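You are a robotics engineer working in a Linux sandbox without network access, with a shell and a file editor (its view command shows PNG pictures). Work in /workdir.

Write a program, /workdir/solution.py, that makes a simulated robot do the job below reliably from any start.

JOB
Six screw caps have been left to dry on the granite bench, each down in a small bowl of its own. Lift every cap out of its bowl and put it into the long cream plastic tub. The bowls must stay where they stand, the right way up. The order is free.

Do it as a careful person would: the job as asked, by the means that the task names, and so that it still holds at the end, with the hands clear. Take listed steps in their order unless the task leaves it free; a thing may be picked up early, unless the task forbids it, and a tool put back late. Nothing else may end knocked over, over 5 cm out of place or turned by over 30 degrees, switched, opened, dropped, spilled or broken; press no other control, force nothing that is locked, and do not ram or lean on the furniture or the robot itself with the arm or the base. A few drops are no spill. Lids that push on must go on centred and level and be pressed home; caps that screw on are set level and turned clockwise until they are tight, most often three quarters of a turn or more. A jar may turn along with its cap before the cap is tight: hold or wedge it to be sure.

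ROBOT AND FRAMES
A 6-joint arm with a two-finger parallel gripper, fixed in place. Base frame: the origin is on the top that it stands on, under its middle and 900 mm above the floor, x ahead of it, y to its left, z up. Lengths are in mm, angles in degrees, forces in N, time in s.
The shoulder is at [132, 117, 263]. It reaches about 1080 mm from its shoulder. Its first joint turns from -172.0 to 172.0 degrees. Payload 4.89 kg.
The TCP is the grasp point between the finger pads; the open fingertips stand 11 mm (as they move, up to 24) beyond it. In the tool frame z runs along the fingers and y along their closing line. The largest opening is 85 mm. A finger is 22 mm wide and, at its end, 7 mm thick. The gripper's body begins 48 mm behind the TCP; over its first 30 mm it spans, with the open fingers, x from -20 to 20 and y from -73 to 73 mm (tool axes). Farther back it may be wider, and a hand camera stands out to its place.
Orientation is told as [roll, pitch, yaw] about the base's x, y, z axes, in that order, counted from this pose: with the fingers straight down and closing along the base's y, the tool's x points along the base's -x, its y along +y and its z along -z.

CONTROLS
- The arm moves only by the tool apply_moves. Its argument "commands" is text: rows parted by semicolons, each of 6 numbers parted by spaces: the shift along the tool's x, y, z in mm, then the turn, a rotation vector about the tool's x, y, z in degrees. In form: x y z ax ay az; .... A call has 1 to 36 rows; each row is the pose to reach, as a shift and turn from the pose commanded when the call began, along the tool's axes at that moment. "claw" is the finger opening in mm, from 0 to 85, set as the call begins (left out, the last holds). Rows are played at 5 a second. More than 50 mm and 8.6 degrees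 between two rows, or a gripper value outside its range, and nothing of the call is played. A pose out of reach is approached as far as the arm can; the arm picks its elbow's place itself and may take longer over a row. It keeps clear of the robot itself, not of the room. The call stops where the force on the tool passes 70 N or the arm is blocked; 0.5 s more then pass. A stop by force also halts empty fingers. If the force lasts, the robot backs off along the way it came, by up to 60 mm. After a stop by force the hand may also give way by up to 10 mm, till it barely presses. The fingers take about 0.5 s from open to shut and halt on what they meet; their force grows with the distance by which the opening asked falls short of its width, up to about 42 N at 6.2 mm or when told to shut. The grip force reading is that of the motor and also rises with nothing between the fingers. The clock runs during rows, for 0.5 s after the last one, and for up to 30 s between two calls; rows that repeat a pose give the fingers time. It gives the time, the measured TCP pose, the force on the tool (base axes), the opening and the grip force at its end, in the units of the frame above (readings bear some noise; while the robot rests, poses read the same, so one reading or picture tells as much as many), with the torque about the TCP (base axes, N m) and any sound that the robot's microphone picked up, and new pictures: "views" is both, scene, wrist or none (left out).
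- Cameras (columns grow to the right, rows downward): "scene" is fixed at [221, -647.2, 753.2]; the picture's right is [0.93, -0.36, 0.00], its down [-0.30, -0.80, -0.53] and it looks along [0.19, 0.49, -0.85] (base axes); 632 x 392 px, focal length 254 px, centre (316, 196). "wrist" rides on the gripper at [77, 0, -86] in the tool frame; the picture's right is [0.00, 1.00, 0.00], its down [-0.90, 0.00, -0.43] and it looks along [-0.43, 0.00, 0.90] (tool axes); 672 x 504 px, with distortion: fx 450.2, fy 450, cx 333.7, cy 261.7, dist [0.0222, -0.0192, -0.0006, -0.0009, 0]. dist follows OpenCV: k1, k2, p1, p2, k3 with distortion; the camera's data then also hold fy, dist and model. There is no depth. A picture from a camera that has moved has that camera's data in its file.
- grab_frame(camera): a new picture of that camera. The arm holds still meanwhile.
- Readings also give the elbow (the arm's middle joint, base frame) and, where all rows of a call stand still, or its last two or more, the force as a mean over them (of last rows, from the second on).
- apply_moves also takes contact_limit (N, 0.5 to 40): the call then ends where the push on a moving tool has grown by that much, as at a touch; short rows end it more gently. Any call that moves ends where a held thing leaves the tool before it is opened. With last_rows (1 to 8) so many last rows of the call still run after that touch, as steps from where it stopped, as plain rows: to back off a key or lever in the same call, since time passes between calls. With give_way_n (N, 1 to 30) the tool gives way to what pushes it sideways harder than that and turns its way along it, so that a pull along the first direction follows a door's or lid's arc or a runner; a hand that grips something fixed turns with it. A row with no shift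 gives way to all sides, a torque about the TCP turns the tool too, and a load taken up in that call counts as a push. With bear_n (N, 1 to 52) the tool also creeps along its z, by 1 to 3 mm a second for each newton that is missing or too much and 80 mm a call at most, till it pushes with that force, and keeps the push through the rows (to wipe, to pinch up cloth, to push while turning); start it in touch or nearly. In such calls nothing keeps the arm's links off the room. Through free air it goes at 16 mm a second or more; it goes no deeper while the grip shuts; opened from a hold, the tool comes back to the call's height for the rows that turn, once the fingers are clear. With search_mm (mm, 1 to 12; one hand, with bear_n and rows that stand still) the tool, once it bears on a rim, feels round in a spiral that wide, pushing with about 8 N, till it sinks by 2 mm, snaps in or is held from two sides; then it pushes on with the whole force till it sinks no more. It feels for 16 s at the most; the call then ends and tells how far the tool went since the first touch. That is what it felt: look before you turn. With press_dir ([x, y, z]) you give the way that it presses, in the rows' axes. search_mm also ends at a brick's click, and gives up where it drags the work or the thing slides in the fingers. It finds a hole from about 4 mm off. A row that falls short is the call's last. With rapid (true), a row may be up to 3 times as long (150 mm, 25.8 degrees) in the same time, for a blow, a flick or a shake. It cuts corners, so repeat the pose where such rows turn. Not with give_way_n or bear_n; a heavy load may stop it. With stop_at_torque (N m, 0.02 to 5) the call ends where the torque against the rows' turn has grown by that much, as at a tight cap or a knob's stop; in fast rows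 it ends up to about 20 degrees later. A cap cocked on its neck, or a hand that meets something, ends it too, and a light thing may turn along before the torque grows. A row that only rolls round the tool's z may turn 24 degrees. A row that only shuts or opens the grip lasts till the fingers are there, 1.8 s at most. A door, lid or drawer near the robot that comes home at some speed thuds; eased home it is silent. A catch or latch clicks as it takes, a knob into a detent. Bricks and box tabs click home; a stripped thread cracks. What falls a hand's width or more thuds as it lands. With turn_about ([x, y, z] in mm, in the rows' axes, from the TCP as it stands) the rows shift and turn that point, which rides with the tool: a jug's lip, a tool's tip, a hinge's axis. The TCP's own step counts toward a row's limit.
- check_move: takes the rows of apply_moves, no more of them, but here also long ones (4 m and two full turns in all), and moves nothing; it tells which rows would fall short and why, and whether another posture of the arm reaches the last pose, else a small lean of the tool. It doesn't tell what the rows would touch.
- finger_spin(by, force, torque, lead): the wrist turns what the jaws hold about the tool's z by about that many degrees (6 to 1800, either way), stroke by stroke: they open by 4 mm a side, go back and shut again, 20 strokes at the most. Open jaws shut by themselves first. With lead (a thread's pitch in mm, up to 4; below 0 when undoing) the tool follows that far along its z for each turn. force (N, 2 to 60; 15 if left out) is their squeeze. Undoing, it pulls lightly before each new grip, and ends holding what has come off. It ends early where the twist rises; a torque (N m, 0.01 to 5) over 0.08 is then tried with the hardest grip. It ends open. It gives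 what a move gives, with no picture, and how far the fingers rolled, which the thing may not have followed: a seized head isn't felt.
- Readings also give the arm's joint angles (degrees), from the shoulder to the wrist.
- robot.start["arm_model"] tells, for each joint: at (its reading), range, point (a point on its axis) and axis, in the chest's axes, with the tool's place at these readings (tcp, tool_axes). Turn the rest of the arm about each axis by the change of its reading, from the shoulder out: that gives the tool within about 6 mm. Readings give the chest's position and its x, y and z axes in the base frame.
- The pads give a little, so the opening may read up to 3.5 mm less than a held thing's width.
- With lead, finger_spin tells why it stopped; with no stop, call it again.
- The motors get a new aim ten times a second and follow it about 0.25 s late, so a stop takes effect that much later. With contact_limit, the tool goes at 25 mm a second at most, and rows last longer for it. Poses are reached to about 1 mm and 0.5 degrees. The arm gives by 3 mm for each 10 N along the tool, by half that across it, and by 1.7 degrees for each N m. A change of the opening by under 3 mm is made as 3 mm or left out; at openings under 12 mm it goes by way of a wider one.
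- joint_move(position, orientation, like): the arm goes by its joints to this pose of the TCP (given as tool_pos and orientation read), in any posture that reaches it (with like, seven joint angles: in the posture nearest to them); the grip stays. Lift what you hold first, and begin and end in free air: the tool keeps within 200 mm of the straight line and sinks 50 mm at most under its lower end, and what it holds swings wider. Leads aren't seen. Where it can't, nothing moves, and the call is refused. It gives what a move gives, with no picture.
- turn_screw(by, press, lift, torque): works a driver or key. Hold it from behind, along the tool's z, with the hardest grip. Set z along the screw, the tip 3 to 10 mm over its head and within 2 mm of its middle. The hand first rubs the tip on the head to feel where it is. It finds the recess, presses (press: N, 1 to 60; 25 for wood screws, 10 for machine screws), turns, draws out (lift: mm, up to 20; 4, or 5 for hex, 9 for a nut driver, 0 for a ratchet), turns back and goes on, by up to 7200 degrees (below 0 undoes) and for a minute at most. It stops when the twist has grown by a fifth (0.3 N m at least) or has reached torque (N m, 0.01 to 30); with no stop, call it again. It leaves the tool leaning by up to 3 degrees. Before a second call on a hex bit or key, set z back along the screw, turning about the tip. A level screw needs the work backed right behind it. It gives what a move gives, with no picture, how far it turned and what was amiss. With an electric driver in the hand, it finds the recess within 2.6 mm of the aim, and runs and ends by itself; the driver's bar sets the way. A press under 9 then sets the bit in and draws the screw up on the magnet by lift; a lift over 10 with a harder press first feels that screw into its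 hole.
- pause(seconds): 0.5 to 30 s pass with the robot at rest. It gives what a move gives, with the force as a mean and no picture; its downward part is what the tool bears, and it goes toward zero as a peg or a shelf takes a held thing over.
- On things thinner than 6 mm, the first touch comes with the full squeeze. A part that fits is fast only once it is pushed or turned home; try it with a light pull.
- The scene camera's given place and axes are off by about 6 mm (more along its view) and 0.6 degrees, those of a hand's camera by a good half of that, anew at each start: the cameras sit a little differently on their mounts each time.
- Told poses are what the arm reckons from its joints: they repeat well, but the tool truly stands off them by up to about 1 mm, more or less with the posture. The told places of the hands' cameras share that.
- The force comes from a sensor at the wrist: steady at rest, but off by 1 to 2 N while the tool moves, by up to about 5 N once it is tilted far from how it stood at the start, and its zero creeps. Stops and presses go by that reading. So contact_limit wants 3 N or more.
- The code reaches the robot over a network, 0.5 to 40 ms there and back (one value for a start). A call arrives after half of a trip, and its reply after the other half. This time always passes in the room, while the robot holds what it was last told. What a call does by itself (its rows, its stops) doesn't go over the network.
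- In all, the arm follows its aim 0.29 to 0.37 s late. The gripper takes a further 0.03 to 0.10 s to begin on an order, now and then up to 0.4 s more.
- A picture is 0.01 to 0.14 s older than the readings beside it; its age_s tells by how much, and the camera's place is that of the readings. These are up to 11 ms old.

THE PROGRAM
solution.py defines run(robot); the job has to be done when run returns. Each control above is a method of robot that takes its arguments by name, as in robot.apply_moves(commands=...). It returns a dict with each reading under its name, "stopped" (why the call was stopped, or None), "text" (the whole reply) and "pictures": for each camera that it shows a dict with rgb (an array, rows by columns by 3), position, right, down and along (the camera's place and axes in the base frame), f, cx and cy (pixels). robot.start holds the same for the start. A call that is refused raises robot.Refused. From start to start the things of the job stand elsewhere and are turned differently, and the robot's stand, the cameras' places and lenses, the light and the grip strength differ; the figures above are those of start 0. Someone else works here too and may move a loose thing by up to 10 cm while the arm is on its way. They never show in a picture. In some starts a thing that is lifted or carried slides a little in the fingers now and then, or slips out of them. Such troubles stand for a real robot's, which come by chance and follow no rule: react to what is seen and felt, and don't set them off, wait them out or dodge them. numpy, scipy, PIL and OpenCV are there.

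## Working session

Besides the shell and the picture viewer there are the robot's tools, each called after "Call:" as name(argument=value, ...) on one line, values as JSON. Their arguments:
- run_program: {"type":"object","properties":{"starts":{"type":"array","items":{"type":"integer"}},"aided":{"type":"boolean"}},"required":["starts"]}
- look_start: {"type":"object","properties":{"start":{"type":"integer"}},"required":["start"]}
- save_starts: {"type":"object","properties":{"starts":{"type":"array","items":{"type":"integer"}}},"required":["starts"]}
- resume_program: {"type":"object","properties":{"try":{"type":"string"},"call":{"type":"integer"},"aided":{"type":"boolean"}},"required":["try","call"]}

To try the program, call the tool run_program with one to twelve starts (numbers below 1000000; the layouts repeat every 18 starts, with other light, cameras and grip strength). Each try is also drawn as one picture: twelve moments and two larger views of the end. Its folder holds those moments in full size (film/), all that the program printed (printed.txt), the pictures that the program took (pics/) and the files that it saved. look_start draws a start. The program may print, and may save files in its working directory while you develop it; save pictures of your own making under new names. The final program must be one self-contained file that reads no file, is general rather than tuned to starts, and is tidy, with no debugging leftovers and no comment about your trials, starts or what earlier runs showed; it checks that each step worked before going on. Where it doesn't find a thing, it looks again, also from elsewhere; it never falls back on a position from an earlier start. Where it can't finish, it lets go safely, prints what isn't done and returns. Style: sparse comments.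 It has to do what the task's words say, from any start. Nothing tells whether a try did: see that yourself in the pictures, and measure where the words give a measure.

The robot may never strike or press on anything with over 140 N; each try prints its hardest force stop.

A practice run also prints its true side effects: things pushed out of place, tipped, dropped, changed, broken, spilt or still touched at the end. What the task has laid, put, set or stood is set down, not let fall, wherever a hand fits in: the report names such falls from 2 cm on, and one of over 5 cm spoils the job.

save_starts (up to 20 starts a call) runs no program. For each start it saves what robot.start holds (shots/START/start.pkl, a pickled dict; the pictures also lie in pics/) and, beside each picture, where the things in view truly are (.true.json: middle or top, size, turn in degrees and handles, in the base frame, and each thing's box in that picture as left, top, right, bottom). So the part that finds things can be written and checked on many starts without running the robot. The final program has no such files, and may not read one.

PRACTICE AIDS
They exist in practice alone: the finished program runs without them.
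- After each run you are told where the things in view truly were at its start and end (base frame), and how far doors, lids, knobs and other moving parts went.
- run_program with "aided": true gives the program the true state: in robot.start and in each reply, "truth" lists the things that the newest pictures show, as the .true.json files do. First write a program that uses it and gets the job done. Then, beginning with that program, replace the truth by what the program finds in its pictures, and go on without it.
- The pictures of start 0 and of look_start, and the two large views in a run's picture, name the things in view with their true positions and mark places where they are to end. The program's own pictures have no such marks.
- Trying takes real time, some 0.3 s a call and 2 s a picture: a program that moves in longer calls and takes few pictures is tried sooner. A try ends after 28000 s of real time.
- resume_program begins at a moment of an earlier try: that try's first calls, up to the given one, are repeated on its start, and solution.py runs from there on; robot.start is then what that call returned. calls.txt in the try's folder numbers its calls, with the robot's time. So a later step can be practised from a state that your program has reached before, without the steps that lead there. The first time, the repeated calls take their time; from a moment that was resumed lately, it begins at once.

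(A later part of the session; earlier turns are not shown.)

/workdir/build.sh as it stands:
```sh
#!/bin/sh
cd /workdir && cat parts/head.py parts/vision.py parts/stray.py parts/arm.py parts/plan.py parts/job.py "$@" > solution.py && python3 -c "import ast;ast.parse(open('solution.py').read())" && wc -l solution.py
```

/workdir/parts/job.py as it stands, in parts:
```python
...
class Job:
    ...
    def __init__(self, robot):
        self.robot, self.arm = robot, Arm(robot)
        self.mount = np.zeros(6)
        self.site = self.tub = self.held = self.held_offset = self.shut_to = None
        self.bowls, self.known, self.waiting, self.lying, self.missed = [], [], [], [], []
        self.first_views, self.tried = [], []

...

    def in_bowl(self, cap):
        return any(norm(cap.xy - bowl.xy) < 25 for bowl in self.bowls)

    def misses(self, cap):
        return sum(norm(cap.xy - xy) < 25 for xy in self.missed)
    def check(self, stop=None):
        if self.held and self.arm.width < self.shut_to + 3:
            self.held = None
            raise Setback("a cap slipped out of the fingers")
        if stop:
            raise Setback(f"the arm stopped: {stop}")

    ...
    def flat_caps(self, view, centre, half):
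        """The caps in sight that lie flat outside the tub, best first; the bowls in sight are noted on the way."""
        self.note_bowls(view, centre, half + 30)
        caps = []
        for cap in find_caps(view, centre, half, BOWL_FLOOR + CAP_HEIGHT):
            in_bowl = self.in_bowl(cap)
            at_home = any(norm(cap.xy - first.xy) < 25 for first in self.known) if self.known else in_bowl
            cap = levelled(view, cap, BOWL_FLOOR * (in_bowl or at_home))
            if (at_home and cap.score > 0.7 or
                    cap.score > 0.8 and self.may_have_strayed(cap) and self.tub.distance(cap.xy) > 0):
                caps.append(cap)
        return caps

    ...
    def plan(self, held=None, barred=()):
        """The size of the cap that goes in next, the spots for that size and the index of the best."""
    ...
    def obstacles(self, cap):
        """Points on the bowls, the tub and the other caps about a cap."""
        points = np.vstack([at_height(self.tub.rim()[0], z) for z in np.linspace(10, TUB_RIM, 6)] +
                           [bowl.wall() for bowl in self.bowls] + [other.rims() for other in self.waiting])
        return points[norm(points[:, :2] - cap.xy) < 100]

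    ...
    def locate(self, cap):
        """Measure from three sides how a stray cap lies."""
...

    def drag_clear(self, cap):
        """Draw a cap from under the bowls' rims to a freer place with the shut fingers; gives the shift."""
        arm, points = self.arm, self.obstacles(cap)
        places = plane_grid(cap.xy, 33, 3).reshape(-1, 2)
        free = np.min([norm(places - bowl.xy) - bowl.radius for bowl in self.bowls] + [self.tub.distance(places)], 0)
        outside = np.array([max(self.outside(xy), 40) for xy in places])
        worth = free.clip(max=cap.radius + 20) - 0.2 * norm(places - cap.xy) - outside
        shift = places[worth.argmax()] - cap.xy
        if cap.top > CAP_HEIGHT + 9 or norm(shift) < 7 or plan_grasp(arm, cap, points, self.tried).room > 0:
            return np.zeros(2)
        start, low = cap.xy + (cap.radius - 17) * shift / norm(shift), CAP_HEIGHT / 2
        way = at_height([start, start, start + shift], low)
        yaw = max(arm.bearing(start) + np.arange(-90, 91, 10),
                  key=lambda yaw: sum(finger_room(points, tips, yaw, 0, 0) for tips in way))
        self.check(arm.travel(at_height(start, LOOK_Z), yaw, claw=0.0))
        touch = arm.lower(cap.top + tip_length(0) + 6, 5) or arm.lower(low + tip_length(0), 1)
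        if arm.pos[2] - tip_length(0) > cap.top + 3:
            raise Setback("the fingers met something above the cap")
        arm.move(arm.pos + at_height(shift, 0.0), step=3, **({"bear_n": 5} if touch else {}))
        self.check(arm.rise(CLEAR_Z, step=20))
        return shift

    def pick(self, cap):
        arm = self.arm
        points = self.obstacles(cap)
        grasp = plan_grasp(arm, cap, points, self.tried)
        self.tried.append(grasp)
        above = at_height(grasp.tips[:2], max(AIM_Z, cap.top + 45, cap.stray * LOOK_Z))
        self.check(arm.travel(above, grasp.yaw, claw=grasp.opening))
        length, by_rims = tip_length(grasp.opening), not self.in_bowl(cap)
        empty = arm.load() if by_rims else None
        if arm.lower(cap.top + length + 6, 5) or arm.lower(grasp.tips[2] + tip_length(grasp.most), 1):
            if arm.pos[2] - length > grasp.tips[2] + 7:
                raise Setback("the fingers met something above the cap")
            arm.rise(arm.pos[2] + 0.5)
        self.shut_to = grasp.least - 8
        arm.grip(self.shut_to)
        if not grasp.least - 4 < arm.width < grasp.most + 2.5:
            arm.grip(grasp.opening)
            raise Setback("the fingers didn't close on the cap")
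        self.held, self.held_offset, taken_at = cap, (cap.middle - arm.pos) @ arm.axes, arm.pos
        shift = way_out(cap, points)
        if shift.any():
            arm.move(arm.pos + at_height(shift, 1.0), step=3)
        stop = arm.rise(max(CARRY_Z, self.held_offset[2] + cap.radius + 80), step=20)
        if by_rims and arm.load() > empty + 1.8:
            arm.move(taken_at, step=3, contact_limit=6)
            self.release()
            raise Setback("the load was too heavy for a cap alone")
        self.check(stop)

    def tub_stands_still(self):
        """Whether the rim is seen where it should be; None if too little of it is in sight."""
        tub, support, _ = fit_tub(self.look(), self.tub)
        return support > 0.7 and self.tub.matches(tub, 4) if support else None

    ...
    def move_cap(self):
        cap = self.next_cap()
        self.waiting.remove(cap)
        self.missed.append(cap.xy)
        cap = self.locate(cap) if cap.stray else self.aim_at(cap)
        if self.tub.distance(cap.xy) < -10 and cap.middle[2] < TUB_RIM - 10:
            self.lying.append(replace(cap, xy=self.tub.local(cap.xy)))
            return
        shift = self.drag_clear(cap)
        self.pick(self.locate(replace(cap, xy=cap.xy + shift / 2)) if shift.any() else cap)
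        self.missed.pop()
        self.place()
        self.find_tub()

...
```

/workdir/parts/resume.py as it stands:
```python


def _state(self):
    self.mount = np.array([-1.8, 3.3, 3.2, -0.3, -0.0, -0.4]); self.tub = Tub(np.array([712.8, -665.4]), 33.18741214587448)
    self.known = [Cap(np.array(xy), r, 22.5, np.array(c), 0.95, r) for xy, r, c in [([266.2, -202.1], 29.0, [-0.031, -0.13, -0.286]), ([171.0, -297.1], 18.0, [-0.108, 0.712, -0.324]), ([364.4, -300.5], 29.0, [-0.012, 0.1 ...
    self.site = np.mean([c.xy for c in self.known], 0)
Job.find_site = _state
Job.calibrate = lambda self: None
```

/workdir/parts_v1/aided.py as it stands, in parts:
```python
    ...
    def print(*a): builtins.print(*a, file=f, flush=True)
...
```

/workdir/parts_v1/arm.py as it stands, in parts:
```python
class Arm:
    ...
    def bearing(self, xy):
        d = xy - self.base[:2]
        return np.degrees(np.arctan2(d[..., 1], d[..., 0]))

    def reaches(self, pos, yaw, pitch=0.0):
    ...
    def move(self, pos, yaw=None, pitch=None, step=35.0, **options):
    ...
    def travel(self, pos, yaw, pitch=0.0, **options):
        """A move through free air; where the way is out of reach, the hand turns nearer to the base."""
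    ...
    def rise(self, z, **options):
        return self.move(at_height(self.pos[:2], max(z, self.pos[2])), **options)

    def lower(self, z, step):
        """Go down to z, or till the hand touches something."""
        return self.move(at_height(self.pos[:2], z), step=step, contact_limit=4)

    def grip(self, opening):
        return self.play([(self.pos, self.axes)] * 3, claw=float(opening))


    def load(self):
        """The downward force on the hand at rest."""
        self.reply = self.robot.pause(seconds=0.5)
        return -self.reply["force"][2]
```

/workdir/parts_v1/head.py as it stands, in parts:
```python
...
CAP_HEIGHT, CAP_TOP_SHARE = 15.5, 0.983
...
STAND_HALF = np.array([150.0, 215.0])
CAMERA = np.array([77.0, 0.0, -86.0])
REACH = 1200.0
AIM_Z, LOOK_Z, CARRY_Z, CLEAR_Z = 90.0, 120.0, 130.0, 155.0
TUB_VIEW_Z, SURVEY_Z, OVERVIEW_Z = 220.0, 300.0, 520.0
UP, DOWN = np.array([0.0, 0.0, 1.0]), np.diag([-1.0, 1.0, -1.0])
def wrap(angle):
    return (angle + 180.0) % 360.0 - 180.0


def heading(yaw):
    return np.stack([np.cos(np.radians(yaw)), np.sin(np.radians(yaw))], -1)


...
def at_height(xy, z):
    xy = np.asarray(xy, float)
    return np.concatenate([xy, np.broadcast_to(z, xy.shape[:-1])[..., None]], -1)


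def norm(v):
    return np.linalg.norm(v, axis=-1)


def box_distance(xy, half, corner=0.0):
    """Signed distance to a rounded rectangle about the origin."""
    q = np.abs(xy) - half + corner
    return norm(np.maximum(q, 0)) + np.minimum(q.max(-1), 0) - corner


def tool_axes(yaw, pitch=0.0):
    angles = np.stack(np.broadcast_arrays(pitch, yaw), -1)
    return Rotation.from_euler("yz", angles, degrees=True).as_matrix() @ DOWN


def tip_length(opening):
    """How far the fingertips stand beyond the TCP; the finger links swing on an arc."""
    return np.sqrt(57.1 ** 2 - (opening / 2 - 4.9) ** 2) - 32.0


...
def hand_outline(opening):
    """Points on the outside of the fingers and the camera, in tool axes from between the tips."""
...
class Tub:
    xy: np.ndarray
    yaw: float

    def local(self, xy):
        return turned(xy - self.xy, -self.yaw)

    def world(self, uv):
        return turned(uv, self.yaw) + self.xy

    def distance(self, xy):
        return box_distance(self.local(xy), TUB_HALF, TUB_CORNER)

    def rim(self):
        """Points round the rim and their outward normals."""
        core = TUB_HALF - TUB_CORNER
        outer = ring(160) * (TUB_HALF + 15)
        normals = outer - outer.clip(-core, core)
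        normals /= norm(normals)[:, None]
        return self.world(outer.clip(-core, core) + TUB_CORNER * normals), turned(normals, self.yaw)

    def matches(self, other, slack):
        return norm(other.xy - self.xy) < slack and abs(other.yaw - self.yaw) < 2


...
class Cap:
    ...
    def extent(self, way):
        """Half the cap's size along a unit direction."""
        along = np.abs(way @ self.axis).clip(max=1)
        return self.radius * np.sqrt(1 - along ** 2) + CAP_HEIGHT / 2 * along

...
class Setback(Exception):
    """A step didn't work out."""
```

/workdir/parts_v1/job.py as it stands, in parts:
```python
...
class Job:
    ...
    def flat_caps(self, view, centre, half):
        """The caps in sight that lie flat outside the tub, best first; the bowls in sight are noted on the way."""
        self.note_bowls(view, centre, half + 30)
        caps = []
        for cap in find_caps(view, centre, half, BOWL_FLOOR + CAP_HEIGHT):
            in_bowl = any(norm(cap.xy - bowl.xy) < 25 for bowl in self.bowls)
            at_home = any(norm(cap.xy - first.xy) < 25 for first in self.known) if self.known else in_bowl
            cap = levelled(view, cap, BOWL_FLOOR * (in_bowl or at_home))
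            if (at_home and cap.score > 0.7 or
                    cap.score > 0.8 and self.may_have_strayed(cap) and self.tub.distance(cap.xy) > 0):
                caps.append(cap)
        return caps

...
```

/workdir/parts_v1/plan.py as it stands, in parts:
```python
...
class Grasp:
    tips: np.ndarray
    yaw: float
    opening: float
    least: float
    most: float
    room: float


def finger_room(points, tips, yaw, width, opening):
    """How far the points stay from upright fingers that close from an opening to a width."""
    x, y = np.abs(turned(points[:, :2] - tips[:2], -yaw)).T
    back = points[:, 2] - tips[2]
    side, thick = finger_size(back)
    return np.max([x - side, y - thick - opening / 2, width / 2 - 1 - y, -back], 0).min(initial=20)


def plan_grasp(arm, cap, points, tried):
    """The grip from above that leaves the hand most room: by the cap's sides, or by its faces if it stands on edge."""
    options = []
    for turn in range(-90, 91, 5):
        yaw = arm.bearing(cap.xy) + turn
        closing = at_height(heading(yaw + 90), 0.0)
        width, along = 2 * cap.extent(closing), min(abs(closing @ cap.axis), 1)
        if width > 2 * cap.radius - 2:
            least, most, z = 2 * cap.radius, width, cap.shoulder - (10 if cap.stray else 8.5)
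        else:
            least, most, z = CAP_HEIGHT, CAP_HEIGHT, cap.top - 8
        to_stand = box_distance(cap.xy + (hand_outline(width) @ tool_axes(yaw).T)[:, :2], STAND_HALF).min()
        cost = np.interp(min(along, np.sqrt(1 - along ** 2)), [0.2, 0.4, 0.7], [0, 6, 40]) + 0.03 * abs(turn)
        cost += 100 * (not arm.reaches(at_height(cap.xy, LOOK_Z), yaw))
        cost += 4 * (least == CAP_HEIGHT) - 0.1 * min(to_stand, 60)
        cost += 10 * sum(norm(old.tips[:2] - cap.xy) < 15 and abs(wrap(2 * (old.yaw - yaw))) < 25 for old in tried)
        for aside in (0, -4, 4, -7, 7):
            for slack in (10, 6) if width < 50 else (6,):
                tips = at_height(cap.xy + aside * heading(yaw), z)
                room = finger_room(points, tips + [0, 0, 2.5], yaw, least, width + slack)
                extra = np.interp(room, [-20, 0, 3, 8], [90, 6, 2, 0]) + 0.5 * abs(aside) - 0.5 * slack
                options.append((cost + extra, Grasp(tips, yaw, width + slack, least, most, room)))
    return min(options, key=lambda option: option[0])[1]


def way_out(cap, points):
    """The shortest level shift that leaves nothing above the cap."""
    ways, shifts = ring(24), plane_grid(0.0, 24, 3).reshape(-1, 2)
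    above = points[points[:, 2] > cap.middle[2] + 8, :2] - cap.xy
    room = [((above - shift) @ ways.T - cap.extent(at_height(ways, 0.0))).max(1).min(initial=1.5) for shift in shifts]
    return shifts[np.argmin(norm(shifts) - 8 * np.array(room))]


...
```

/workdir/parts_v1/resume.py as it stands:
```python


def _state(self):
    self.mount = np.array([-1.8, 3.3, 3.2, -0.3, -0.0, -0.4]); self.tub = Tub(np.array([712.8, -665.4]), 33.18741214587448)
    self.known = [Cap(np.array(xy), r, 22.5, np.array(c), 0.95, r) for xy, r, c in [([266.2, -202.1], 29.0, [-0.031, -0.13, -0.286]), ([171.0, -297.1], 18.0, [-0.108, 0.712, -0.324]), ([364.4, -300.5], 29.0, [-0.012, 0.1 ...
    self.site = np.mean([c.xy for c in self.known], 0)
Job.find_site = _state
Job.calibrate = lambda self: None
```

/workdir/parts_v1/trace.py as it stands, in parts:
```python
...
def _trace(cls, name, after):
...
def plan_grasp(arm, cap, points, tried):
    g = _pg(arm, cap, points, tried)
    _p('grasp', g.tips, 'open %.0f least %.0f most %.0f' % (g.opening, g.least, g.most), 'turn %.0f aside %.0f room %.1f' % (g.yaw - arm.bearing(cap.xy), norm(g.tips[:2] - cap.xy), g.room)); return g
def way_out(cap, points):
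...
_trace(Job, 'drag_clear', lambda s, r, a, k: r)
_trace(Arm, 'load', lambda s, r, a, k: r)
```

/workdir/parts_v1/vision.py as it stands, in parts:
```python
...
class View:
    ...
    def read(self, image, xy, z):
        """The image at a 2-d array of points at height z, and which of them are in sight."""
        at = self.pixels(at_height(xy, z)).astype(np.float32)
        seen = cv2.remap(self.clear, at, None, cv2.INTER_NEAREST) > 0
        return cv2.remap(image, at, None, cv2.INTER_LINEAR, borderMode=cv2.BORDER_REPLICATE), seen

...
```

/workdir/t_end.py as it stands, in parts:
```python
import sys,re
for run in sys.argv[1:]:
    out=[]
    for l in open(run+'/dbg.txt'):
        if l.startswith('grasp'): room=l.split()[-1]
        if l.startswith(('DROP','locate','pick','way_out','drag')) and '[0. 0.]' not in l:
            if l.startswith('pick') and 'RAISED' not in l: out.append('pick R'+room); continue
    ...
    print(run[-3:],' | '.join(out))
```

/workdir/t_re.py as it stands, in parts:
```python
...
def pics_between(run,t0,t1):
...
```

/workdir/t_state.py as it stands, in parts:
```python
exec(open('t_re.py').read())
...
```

```bash
cd /workdir && python3 t_end.py runs/026_start321; grep -A8 "^locate" runs/026_start321/dbg.txt | grep -B8 "pick RAISED\|claw': 7.5\|claw': 50" | grep -v "^drag\|^--" | cut -c1-135 | tail -32
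```

```text
321 pick R5.0 | 
  DROP r18 | loc s1.00 [ 497 -632 10] tilt 0 | pick R20.0 | pick R1.9 | 
  DROP r29 | drag_clear [12. 18.] | loc s1.00 [ 396 -436 11. ] tilt 1 | pick R0.7 | pick R5.0 | pick R1.9 | 
  DROP r29 | loc s0.99 [ 404 -458 30] tilt 76 | pick RAISED "the fingers didnt close on the  | loc s1.00 [ 404 -458 31] tilt 75 | pick RAISED "the fingers didnt close on the  | pick R3.8 | pick R4.1 | 
  DROP r18 | pick R3.1 | loc s1.00 [ 404 -459 31] tilt 71 | pick RAISED "the fingers didnt close on the  | loc s1.00 [ 404 -458 30] tilt 70 | pick RAISED "the fingers didnt close on the 
play t218 [396.4, -436.1, 43.8] [0.0, 0.0, -47.3] F[-0.6, 0.1, 0.0] w64.4 {'contact_limit': 4}  
play t222 [396.3, -436.3, 28.4] [0.0, 0.0, -47.3] F[0.0, 0.1, 0.2] w64.4 {'contact_limit': 4}  
play t224 [396.3, -436.3, 28.4] [0.0, 0.0, -47.3] F[-0.1, 0.1, 0.1] w56.3 {'claw': 50.0}  
locate ('r29 [ 404.2 -458.4] top60.8 s0.99', array([ 404.2, -458.4,   30.8]), 'tilt 76')
grasp [ 404.2 -458.4   52.8] open 39 least 16 most 16 turn 60 aside 0 room 3.1
play t337 [403.6, -458.2, 120.0] [0.1, -0.1, 6.9] F[-0.2, -0.2, -0.5] w38.8 {'claw': np.float64(39.16206300960983)}  
load 0.5
play t340 [404.1, -458.0, 89.8] [0.1, -0.1, 6.9] F[0.0, -0.6, -0.2] w38.8 {'contact_limit': 4}  
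play t344 [404.0, -458.2, 78.1] [0.1, -0.1, 6.9] F[-0.3, -0.4, -0.1] w38.8 {'contact_limit': 4}  
play t345 [404.2, -459.2, 81.0] [-0.3, -0.2, 6.9] F[0.0, -1.0, 5.5] w6.3 {'claw': 7.5}  
locate ('r29 [ 404.1 -458.1] top61.2 s1.00', array([ 404.1, -458.1,   31.2]), 'tilt 75')
grasp [ 404.1 -458.1   53.2] open 45 least 16 most 16 turn 45 aside 0 room 3.5
play t376 [403.9, -458.2, 120.2] [0.2, -0.1, -8.1] F[-0.1, -0.2, -0.4] w45.8 {'claw': np.float64(45.28407711711077)}  
load 0.2
play t379 [403.9, -457.8, 90.2] [0.2, -0.1, -8.1] F[0.0, -0.1, -0.6] w45.8 {'contact_limit': 4}  
play t382 [404.1, -458.2, 78.5] [0.2, -0.1, -8.1] F[-0.1, -0.3, 0.1] w45.8 {'contact_limit': 4}  
play t384 [404.1, -458.7, 81.5] [-0.3, -0.3, -8.1] F[-0.7, 0.3, 5.7] w8.4 {'claw': 7.5}  
locate ('r29 [ 404.3 -459.2] top61.3 s1.00', array([ 404.3, -459.2,   31.4]), 'tilt 71')
grasp [ 404.3 -459.2   53.3] open 50 least 16 most 16 turn 75 aside 0 room 3.6
play t540 [403.8, -458.9, 119.9] [0.1, 0.0, 21.9] F[-0.4, 0.0, 0.2] w50.4 {'claw': np.float64(50.13994278416331)}  
load -0.4
play t543 [403.9, -458.9, 89.3] [0.2, 0.0, 21.9] F[-0.6, 0.0, -0.1] w50.4 {'contact_limit': 4}  
play t546 [403.9, -459.2, 77.8] [0.2, 0.0, 21.9] F[-0.6, -0.1, 0.4] w50.4 {'contact_limit': 4}  
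play t548 [404.1, -459.9, 81.3] [-0.4, 0.0, 21.9] F[0.1, -0.8, 6.2] w0.0 {'claw': 7.5}  
play t550 [404.1, -459.8, 81.7] [-0.4, 0.0, 21.9] F[-0.5, -0.2, -0.9] w50.0 {'claw': 50.13994278416331}  
locate ('r29 [ 404.1 -458.5] top60.4 s1.00', array([ 404.1, -458.5,   30.5]), 'tilt 70')
grasp [ 404.1 -458.5   52.4] open 45 least 16 most 16 turn 60 aside 0 room 2.7
play t578 [404.1, -459.0, 120.0] [0.2, -0.1, 7.1] F[0.2, -0.2, 0.1] w44.8 {'claw': np.float64(44.68202449235602)}  
load -0.1
play t581 [404.4, -458.5, 89.1] [0.3, -0.1, 7.2] F[-0.2, -0.6, 0.4] w44.8 {'contact_limit': 4}  
play t584 [404.4, -458.6, 78.1] [0.3, -0.1, 7.2] F[0.0, -0.3, -0.1] w44.8 {'contact_limit': 4}  
play t586 [404.5, -460.2, 80.2] [-0.4, -0.2, 7.1] F[-0.2, -1.5, 4.9] w5.9 {'claw': 7.5}  
```

```bash
cd /workdir && cat > t_z.py <<'EOF'
exec(open('t_re.py').read())
run='runs/026_start321'
ns=pics_between(run,315,336); print(ns)
t=[cv2.resize(cv2.imread(f'{run}/pics/{n:03d}_wrist.png')[0:360,96:576],(400,300),interpolation=cv2.INTER_AREA) for n in ns[-3:]]
cv2.imwrite('v/x.png',np.hstack(t))
EOF
python3 t_z.py; grep -n "" runs/026_start321/calls.txt | awk '$2>290 && $2<325' | cut -c1-40 | tr '\n' ';'; grep -n "DROP" runs/026_start321/dbg.txt | cut -c1-80; awk '/DROP/{n++} n==3' runs/026_start321/dbg.txt | head -4 | cut -c1-250
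```

```text
[171, 173, 176, 179]
124:124 291.2 s apply_moves;125:125 291.2 s grab_frame;126:126 292.9 s apply_moves;127:127 293.0 s grab_frame;128:128 294.8 s apply_moves;129:129 297.2 s apply_moves;130:130 300.7 s apply_moves;131:131 302.8 s apply_moves;132:132 305.1 s apply_moves;133:133 307.5 s apply_moves;134:134 308.8 s apply_moves;135:135 310.4 s apply_moves;136:136 313.9 s apply_moves;137:137 313.9 s grab_frame;138:138 319.6 s apply_moves;139:139 319.6 s grab_frame;140:140 323.6 s apply_moves;141:141 323.7 s grab_frame;43:DROP r18 [ 402.8 -531.2] top22.5 s0.97 [ 439.  -569.4]
95:DROP r29 [ 399.  -336.2] top22.5 s0.98 [ 397.6 -418.5]
185:DROP r29 [ 300.1 -237.2] top22.5 s0.96 [ 397.8 -419.7]
283:DROP r18 [ 204.5 -332.9] top22.5 s0.95 [ 290.1 -423.5]
DROP r29 [ 300.1 -237.2] top22.5 s0.96 [ 397.8 -419.7]
play t310 [403.6, -427.6, 155.2] [0.0, 0.2, -62.1] F[-0.3, -0.3, -0.2] w84.7 {}  
play t314 [620.4, -714.1, 219.7] [0.3, -9.9, -51.9] F[0.2, -0.6, -0.5] w84.7 {'claw': 85.0}  
see_tub (True, Tub(xy=array([ 654.3, -756.8]), yaw=np.float64(97.67076525263579)), ['r29 [ 23.2 -20.7] top19.5 s0.98', 'r18 [71.8  0. ] top19.5 s0.82', 'r18 [41.4 33.4] top19.5 s0.64'])
```

View /workdir/v/x.png

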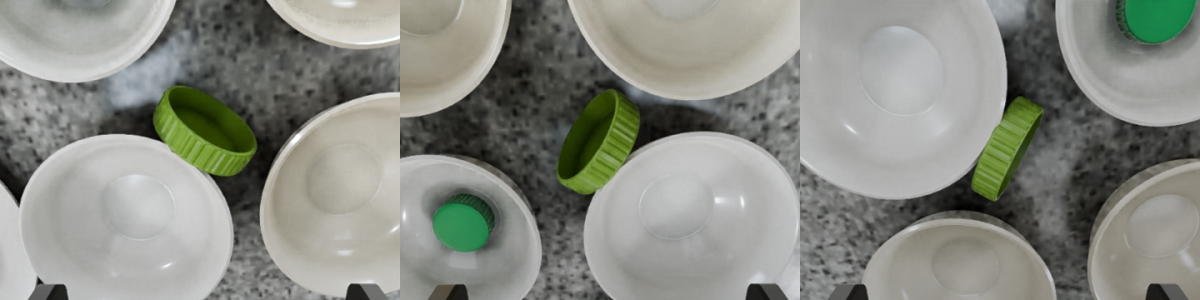

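```bash
cd /workdir && python3 - <<'EOF'
s=open('parts/plan.py').read()
for a,b in [
("least, most, z = CAP_HEIGHT, CAP_HEIGHT, cap.top - 8\n", "least, most, z = CAP_HEIGHT, CAP_HEIGHT, cap.top - CAP_HEIGHT * abs(cap.axis[2]) - 9\n"),
("        cost += 10 * sum(norm(old.tips[:2] - cap.xy) < 15 and abs(wrap(2 * (old.yaw - yaw))) < 25 for old in tried)\n",
 "        cost += sum(8 * (old.least == least) + 10 * (abs(wrap(2 * (old.yaw - yaw))) < 25)\n                    for old in tried if norm(old.tips[:2] - cap.xy) < 15)\n"),
("room = finger_room(points, tips + [0, 0, 2.5], yaw, least, width + slack)", "room = finger_room(points, tips + 2.5 * UP * (least > CAP_HEIGHT), yaw, least, width + slack)"),
]:
    assert s.count(a)==1,a
    s=s.replace(a,b)
open('parts/plan.py','w').write(s)
EOF
cat > t_z.py <<'EOF'
exec(open('t_re.py').read())
run='runs/026_start321'
L=[l for l in open(run+'/dbg.txt')]
i=[k for k,l in enumerate(L) if l.startswith('calibrate')][0]
t=float(L[i+1].split()[1][1:]); print(pics_between(run,t-1,t+1)[0])
EOF
python3 t_state.py runs/026_start321 $(python3 t_z.py) && ./build.sh parts/trace.py parts/resume.py
```

```text
6 [654.5, -756.6] 97.60770774772783
1145 solution.py
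```

Call:
resume_program(try="026_start321", call=135, aided=true)

```text
start 321: the program ran to its end; ended at 517 s after 89 calls; force stops 0; side effects: none; picture: runs/027_start321/film.png
truly, at the start (base frame, mm): strawberry jam jar lid middle [301.0, -237.0, 15.0], turned -45.0 degrees; food tub middle [655.0, -756.0, 30.0], turned -82.0 degrees; peanut butter jar lid middle [400.0, -336.0, 15.0], turned -45.0 degrees; sweetener bottle cap middle [205.0, -332.0, 15.0], turned -45.0 degrees; honey bottle cap middle [304.0, -431.0, 15.0], turned -45.0 degrees; soy sauce bottle cap middle [403.0, -530.0, 15.0], turned -45.0 degrees; fabric softener bottle cap middle [499.0, -435.0, 15.0], turned -45.0 degrees; bowl middle [499.0, -435.0, 26.0], turned -45.0 degrees; bowl middle [400.0, -336.0, 26.0], turned -45.0 degrees; bowl middle [403.0, -530.0, 26.0], turned -45.0 degrees; bowl middle [304.0, -431.0, 24.0], turned -45.0 degrees; bowl middle [301.0, -237.0, 26.0], turned -45.0 degrees; boiled potato middle [302.0, -621.0, 25.0], turned -42.0 degrees; bowl middle [205.0, -332.0, 24.0], turned -45.0 degrees
truly, at the end (base frame, mm): strawberry jam jar lid middle [661.0, -747.0, 27.0], turned 29.0 degrees; food tub middle [655.0, -757.0, 30.0], turned -82.0 degrees; peanut butter jar lid middle [672.0, -730.0, 12.0], turned 56.0 degrees; sweetener bottle cap middle [692.0, -809.0, 12.0], turned -139.0 degrees; honey bottle cap middle [647.0, -805.0, 12.0], turned 97.0 degrees; soy sauce bottle cap middle [617.0, -721.0, 12.0], turned 173.0 degrees; fabric softener bottle cap middle [645.0, -685.0, 12.0], turned -83.0 degrees; bowl middle [400.0, -336.0, 26.0], turned -45.0 degrees; bowl middle [304.0, -431.0, 24.0], turned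 -45.0 degrees; bowl middle [301.0, -237.0, 26.0], turned -45.0 degrees; bowl middle [205.0, -332.0, 24.0], turned -45.0 degrees; bowl middle [499.0, -435.0, 26.0], turned -45.0 degrees; bowl middle [414.0, -537.0, 26.0], turned -15.0 degrees; bowl middle [163.0, -502.0, 27.0], turned -45.0 degrees; boiled potato middle [302.0, -621.0, 25.0], turned -42.0 degrees; saucer middle [290.0, -643.0, 11.0], turned -45.0 degrees
truly, parts that move: kitchen scale tare button slides from 0 (shut) to 2 (open) mm: -0 at the start, -0 to -0 on the way, -0 at the end
Looking again: a stray cap could not be made out.
All six caps are in the tub.
```

```bash
cd /workdir && python3 t_end.py runs/027_start321;  grep -A16 "^locate (" runs/027_start321/dbg.txt | cut -c1-150 | head -24; grep "^survey" runs/027_start321/dbg.txt | cut -c1-220
```

```text
321 loc s0.99 [ 404 -458 30] tilt 76 | way_out [0. 6.] | pick R-4.6 | locate RAISED a stray cap could not be made  | pick R3.8 | pick R4.1
locate ('r29 [ 404.4 -458.1] top60.3 s0.99', array([ 404.4, -458.1,   30.3]), 'tilt 76')
drag_clear [0. 0.]
grasp [ 404.4 -458.1   47.6] open 39 least 16 most 16 turn 60 aside 0 room -4.6
play t337 [404.6, -458.3, 120.8] [0.0, 0.2, 6.8] F[-0.2, -0.2, 0.1] w38.8 {'claw': np.float64(39.06966416828399)}  
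load -0.2
play t340 [404.5, -457.8, 89.5] [0.0, 0.2, 6.9] F[0.0, -0.3, 0.2] w38.8 {'contact_limit': 4}  
play t345 [404.8, -458.4, 73.1] [-0.1, 0.2, 6.9] F[-0.1, -0.9, 0.5] w39.2 {'contact_limit': 4}  
play t347 [405.2, -458.2, 73.8] [0.0, 0.1, 6.9] F[0.6, 0.3, 3.4] w14.7 {'claw': 7.5}  
way_out [0. 6.]
play t348 [404.3, -452.7, 73.6] [-0.1, 0.2, 6.8] F[0.0, -0.7, 0.2] w14.7 {}  
play t350 [404.1, -452.1, 151.4] [-0.1, 0.2, 6.8] F[-0.5, -0.4, -0.9] w14.7 {}  
load 0.9
pick ('r29 [ 404.4 -458.1] top60.3 s0.99', 14.7, array([ 0.2,  0.1, 42.6]))
plan (np.float64(29.0), array([ 24., -20.]), 'lift 0.0 yaw 338 pitch -10')
play t355 [638.3, -695.6, 176.8] [-0.2, -0.3, 6.8] F[-0.3, -0.2, -0.3] w14.7 {}  
play t357 [638.5, -696.1, 176.8] [0.1, -0.1, -22.4] F[-0.1, -0.5, -0.6] w14.7 {}  
play t358 [663.6, -727.0, 176.7] [-0.1, -10.0, -22.4] F[0.3, -0.3, -0.5] w14.7 {}  
survey (['r18 [ 205.9 -331.8] top22.5 s0.97', 'r18 [ 304.1 -430.5] top22.5 s0.93', 'r29 [ 409.5 -466.2] top22.5 s0.95', 'r18 [ 703.5 -516.9] top22.5 s0.95'], [False, False, True, True], 7)
survey (['r18 [ 205.9 -331.8] top22.5 s0.97', 'r18 [ 304.1 -430.5] top22.5 s0.93'], [False, False], 8)
survey ([], [], 8)
```

```bash
cd /workdir && python3 - <<'EOF'
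p=open('parts/plan.py').read()
p=p.replace('''    tips: np.ndarray
    yaw: float
    opening: float
    least: float
    most: float
    room: float
''','''    xy: np.ndarray
    yaw: float
    width: float
    opening: float
    room: float
''')
old=p[p.index('def plan_grasp'):p.index('def way_out')]
new='''def plan_grasp(arm, cap, points, tried):
    """The grip from above across the cap's diameter that leaves the hand most room and hasn't been tried."""
    options = []
    for turn in range(-90, 91, 5):
        yaw = arm.bearing(cap.xy) + turn
        closing = at_height(heading(yaw + 90), 0.0)
        width, askew = 2 * cap.extent(closing), abs(closing @ cap.axis)
        if askew > 0.5:
            continue
        to_stand = box_distance(cap.xy + (hand_outline(width) @ tool_axes(yaw).T)[:, :2], STAND_HALF).min()
        cost = np.interp(askew, [0.2, 0.4, 0.5], [0, 6, 17]) + 0.03 * abs(turn)
        cost += 100 * (not arm.reaches(at_height(cap.xy, LOOK_Z), yaw)) - 0.1 * min(to_stand, 60)
        cost += 10 * sum(norm(old.xy - cap.xy) < 15 and abs(wrap(2 * (old.yaw - yaw))) < 25 for old in tried)
        for aside in (0, -4, 4, -7, 7):
            for slack in (10, 6) if width < 50 else (6,):
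                xy = cap.xy + aside * heading(yaw)
                room = finger_room(points, at_height(xy, cap.shoulder - 6), yaw, 2 * cap.radius, width + slack)
                extra = np.interp(room, [-20, 0, 3, 8], [90, 6, 2, 0]) + 0.5 * abs(aside) - 0.5 * slack
                options.append((cost + extra, Grasp(xy, yaw, width, width + slack, room)))
    return min(options, key=lambda option: option[0])[1]


'''
open('parts/plan.py','w').write(p.replace(old,new))

j=open('parts/job.py').read()
old=j[j.index("    def pick(self, cap):"):j.index("    def tub_stands_still")]
new='''    def pick(self, cap):
        arm, points = self.arm, self.obstacles(cap)
        grasp = plan_grasp(arm, cap, points, self.tried)
        self.tried.append(grasp)
        above = at_height(grasp.xy, max(AIM_Z, cap.top + 45, cap.stray * LOOK_Z))
        self.check(arm.travel(above, grasp.yaw, claw=grasp.opening))
        tips, depth = tip_length(grasp.opening), 10 if cap.stray else 8.5
        if arm.lower(cap.top + tips + 6, 5) or arm.lower(cap.shoulder - depth + tip_length(grasp.width), 1):
            if arm.pos[2] - tips > cap.shoulder - 2:
                raise Setback("the fingers met something above the cap")
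            arm.rise(arm.pos[2] + 0.5)
        arm.grip(2 * cap.radius - SQUEEZE)
        if not 2 * cap.radius - 4 < arm.width < grasp.width + 2.5:
            arm.grip(grasp.opening)
            raise Setback("the fingers didn't close on the cap")
        self.held, self.held_offset = cap, (cap.middle - arm.pos) @ arm.axes
        shift = way_out(cap, points)
        if shift.any():
            self.check(arm.move(arm.pos + at_height(shift, 1.0), step=3))
        self.check(arm.rise(max(CARRY_Z, self.held_offset[2] + cap.radius + 80), step=20))

'''
j=j.replace(old,new)
for a,b in [
("self.held = self.held_offset = self.shut_to = None","self.held = self.held_offset = None"),
("self.arm.width < self.shut_to + 3:","self.arm.width < 2 * self.held.radius - SQUEEZE + 3:"),
("    def in_bowl(self, cap):\n        return any(norm(cap.xy - bowl.xy) < 25 for bowl in self.bowls)\n\n",""),
("            in_bowl = self.in_bowl(cap)\n","            in_bowl = any(norm(cap.xy - bowl.xy) < 25 for bowl in self.bowls)\n"),
("    def drag_clear(self, cap):\n",'''    def tip_over(self, cap):
        """Push a cap that stands on edge too close to a bowl away from it, above the rims; gives the shift."""
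        arm, points = self.arm, self.obstacles(cap)
        low = points[norm(points[:, :2] - cap.xy) < 60, 2].max(initial=0) + 1
        away = min((cap.xy - bowl.xy for bowl in self.bowls), key=norm)
        if cap.top < low + 4 or norm(away) < 50 or plan_grasp(arm, cap, points, self.tried).room > 0:
            return np.zeros(2)
        shift = 30 * away / norm(away)
        self.check(arm.travel(at_height(cap.xy - shift, LOOK_Z), arm.bearing(cap.xy), claw=0.0))
        if not arm.lower(low + tip_length(0), 3):
            arm.move(arm.pos + at_height(2 * shift, 0.0), step=3, contact_limit=4)
        self.check(arm.rise(CLEAR_Z, step=20))
        return shift

    def drag_clear(self, cap):
'''),
('''        shift = self.drag_clear(cap)
        self.pick(self.locate(replace(cap, xy=cap.xy + shift / 2)) if shift.any() else cap)
''','''        for make_room in (self.tip_over, self.drag_clear):
            shift = make_room(cap)
            if shift.any():
                cap = self.locate(replace(cap, xy=cap.xy + shift / 2))
        self.pick(cap)
'''),
]:
    assert j.count(a)==1,a
    j=j.replace(a,b)
open('parts/job.py','w').write(j)

h=open('parts/head.py').read()
h=h.replace("REACH = 1200.0\n","REACH, SQUEEZE = 1200.0, 8.0\n")
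open('parts/head.py','w').write(h)
a=open('parts/arm.py').read()
open('parts/arm.py','w').write(a[:a.index("\n    def load(self)")])
t=open('parts/trace.py').read()
t=t.replace("_trace(Arm, 'load', lambda s, r, a, k: r)\n","_trace(Job, 'tip_over', lambda s, r, a, k: r)\n")
t=t.replace("g.tips, 'open %.0f least %.0f most %.0f' % (g.opening, g.least, g.most)","g.xy, 'open %.0f' % g.opening").replace("g.tips[:2]","g.xy")
open('parts/trace.py','w').write(t)
EOF
sed -i "s/'way_out','drag')/'way_out','drag','tip')/" t_end.py; ./build.sh parts/trace.py parts/resume.py; tail -4 parts/arm.py
```

```text
1141 solution.py

    def grip(self, opening):
        return self.play([(self.pos, self.axes)] * 3, claw=float(opening))
```

Call:
resume_program(try="026_start321", call=135, aided=true)

```text
start 321: the program ran to its end; ended at 548 s after 100 calls; force stops 0; side effects: none; picture: runs/028_start321/film.png
truly, at the start (base frame, mm): strawberry jam jar lid middle [301.0, -237.0, 15.0], turned -45.0 degrees; food tub middle [655.0, -756.0, 30.0], turned -82.0 degrees; peanut butter jar lid middle [400.0, -336.0, 15.0], turned -45.0 degrees; sweetener bottle cap middle [205.0, -332.0, 15.0], turned -45.0 degrees; honey bottle cap middle [304.0, -431.0, 15.0], turned -45.0 degrees; soy sauce bottle cap middle [403.0, -530.0, 15.0], turned -45.0 degrees; fabric softener bottle cap middle [499.0, -435.0, 15.0], turned -45.0 degrees; bowl middle [499.0, -435.0, 26.0], turned -45.0 degrees; bowl middle [400.0, -336.0, 26.0], turned -45.0 degrees; bowl middle [403.0, -530.0, 26.0], turned -45.0 degrees; bowl middle [304.0, -431.0, 24.0], turned -45.0 degrees; bowl middle [301.0, -237.0, 26.0], turned -45.0 degrees; boiled potato middle [302.0, -621.0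, 25.0], turned -42.0 degrees; bowl middle [205.0, -332.0, 24.0], turned -45.0 degrees
truly, at the end (base frame, mm): strawberry jam jar lid middle [672.0, -730.0, 27.0], turned -41.0 degrees; food tub middle [655.0, -757.0, 30.0], turned -82.0 degrees; peanut butter jar lid middle [672.0, -731.0, 12.0], turned 56.0 degrees; sweetener bottle cap middle [688.0, -815.0, 12.0], turned -155.0 degrees; honey bottle cap middle [650.0, -780.0, 12.0], turned 98.0 degrees; soy sauce bottle cap middle [617.0, -721.0, 12.0], turned 173.0 degrees; fabric softener bottle cap middle [645.0, -685.0, 12.0], turned -83.0 degrees; bowl middle [400.0, -336.0, 26.0], turned -45.0 degrees; bowl middle [304.0, -431.0, 24.0], turned -45.0 degrees; bowl middle [301.0, -237.0, 26.0], turned -45.0 degrees; bowl middle [205.0, -332.0, 24.0], turned -45.0 degrees; bowl middle [499.0, -435.0, 26.0], turned -45.0 degrees; bowl middle [403.0, -530.0, 26.0], turned -45.0 degrees; bowl middle [163.0, -502.0, 27.0], turned -45.0 degrees; boiled potato middle [302.0, -621.0, 25.0], turned -42.0 degrees; saucer middle [290.0, -643.0, 11.0], turned -45.0 degrees
truly, parts that move: kitchen scale tare button slides from 0 (shut) to 2 (open) mm: -0 at the start, -0 to -0 on the way, -0 at the end
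Looking again: a stray cap could not be made out.
All six caps are in the tub.
```

```bash
cd /workdir && python3 t_end.py runs/028_start321; python3 t_state.py runs/016_start312 21 && ./build.sh parts/trace.py parts/resume.py
```

```text
321 loc s0.99 [ 404 -458 30] tilt 76 | tip_over [ 0 30. ] | loc s1.00 [ 408 -431. 9] tilt 3 | drag_clear [-9. -3.] | loc s1.00 [ 402 -432 9] tilt 3 | pick R-1.0 | locate RAISED a stray cap could not be made  | pick R3.8 | pick R4.1
6 [712.8, -665.4] 33.18741214587448
1141 solution.py
```

Call:
resume_program(try="016_start312", call=32, aided=true)

```text
start 312: the program ran to its end; ended at 411 s after 138 calls; force stops 0; side effects: none; picture: runs/029_start312/film.png
truly, at the start (base frame, mm): strawberry jam jar lid middle [265.0, -201.0, 15.0], turned -45.0 degrees; food tub middle [712.0, -665.0, 30.0], turned -147.0 degrees; peanut butter jar lid middle [364.0, -300.0, 15.0], turned -45.0 degrees; sweetener bottle cap middle [170.0, -297.0, 15.0], turned -45.0 degrees; honey bottle cap middle [269.0, -396.0, 15.0], turned -45.0 degrees; soy sauce bottle cap middle [368.0, -495.0, 15.0], turned -45.0 degrees; fabric softener bottle cap middle [463.0, -399.0, 15.0], turned -45.0 degrees; bowl middle [364.0, -300.0, 26.0], turned -45.0 degrees; bowl middle [265.0, -201.0, 26.0], turned -45.0 degrees; bowl middle [463.0, -399.0, 26.0], turned -45.0 degrees; bowl middle [269.0, -396.0, 24.0], turned -45.0 degrees; bowl middle [170.0, -297.0, 24.0], turned -45.0 degrees; bowl middle [368.0, -495.0, 26.0], turned -45.0 degrees
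truly, at the end (base frame, mm): strawberry jam jar lid middle [678.0, -664.0, 27.0], turned -15.0 degrees; food tub middle [712.0, -665.0, 30.0], turned -147.0 degrees; peanut butter jar lid middle [678.0, -663.0, 12.0], turned -67.0 degrees; sweetener bottle cap middle [727.0, -622.0, 12.0], turned 23.0 degrees; honey bottle cap middle [770.0, -639.0, 12.0], turned -152.0 degrees; soy sauce bottle cap middle [734.0, -678.0, 12.0], turned -29.0 degrees; fabric softener bottle cap middle [697.0, -715.0, 12.0], turned -58.0 degrees; bowl middle [364.0, -300.0, 26.0], turned -45.0 degrees; bowl middle [269.0, -396.0, 24.0], turned -45.0 degrees; bowl middle [265.0, -201.0, 26.0], turned -45.0 degrees; bowl middle [170.0, -297.0, 24.0], turned -45.0 degrees; bowl middle [463.0, -399.0, 26.0], turned -45.0 degrees; bowl middle [368.0, -495.0, 26.0], turned -45.0 degrees; bowl middle [127.0, -467.0, 27.0], turned -45.0 degrees; boiled potato middle [267.0, -586.0, 25.0], turned -42.0 degrees; saucer middle [255.0, -608.0, 11.0], turned -45.0 degrees
truly, parts that move: kitchen scale tare button slides from 0 (shut) to 2 (open) mm: -0 at the start, -0 to -0 on the way, -0 at the end; can crusher ram slides from 0 (shut) to 105 (open) mm: -0 at the start, -0 to -0 on the way, -0 at the end
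All six caps are in the tub.
```

```bash
cd /workdir && python3 t_end.py runs/029_start312; ./build.sh && cp solution.py final_v2.py && awk '{ if (length($0) > 120) print FNR": "$0 }' solution.py; python3 - <<'EOF'
import re,ast
s=open('/workdir/solution.py').read()
t=ast.parse(s)
names={n.name for n in ast.walk(t) if isinstance(n,(ast.FunctionDef,ast.ClassDef))}
names|={x.id for n in t.body if isinstance(n,ast.Assign) for x in ast.walk(n.targets[0]) if isinstance(x,ast.Name)}
print([n for n in names if len(re.findall(r'\b'+n+r'\b',s))<2], re.findall(r'open\(|truth|pickle|dbg|shut_to|\.load\(',s), s.count('print('))
EOF
```

```text
312 pick R5.0 | pick R5.0 | pick R3.8 | pick R4.1 | loc s0.82 [ 375 -423 29] tilt 82 | tip_over [ 3 29] | loc s0.89 [ 379 -399. 8] tilt 2 | drag_clear [-12. 0.] | loc s0.93 [ 371 -399 8] tilt 2 | pick R-1.8 | pick R1.9
1100 solution.py
['run'] [] 3
```

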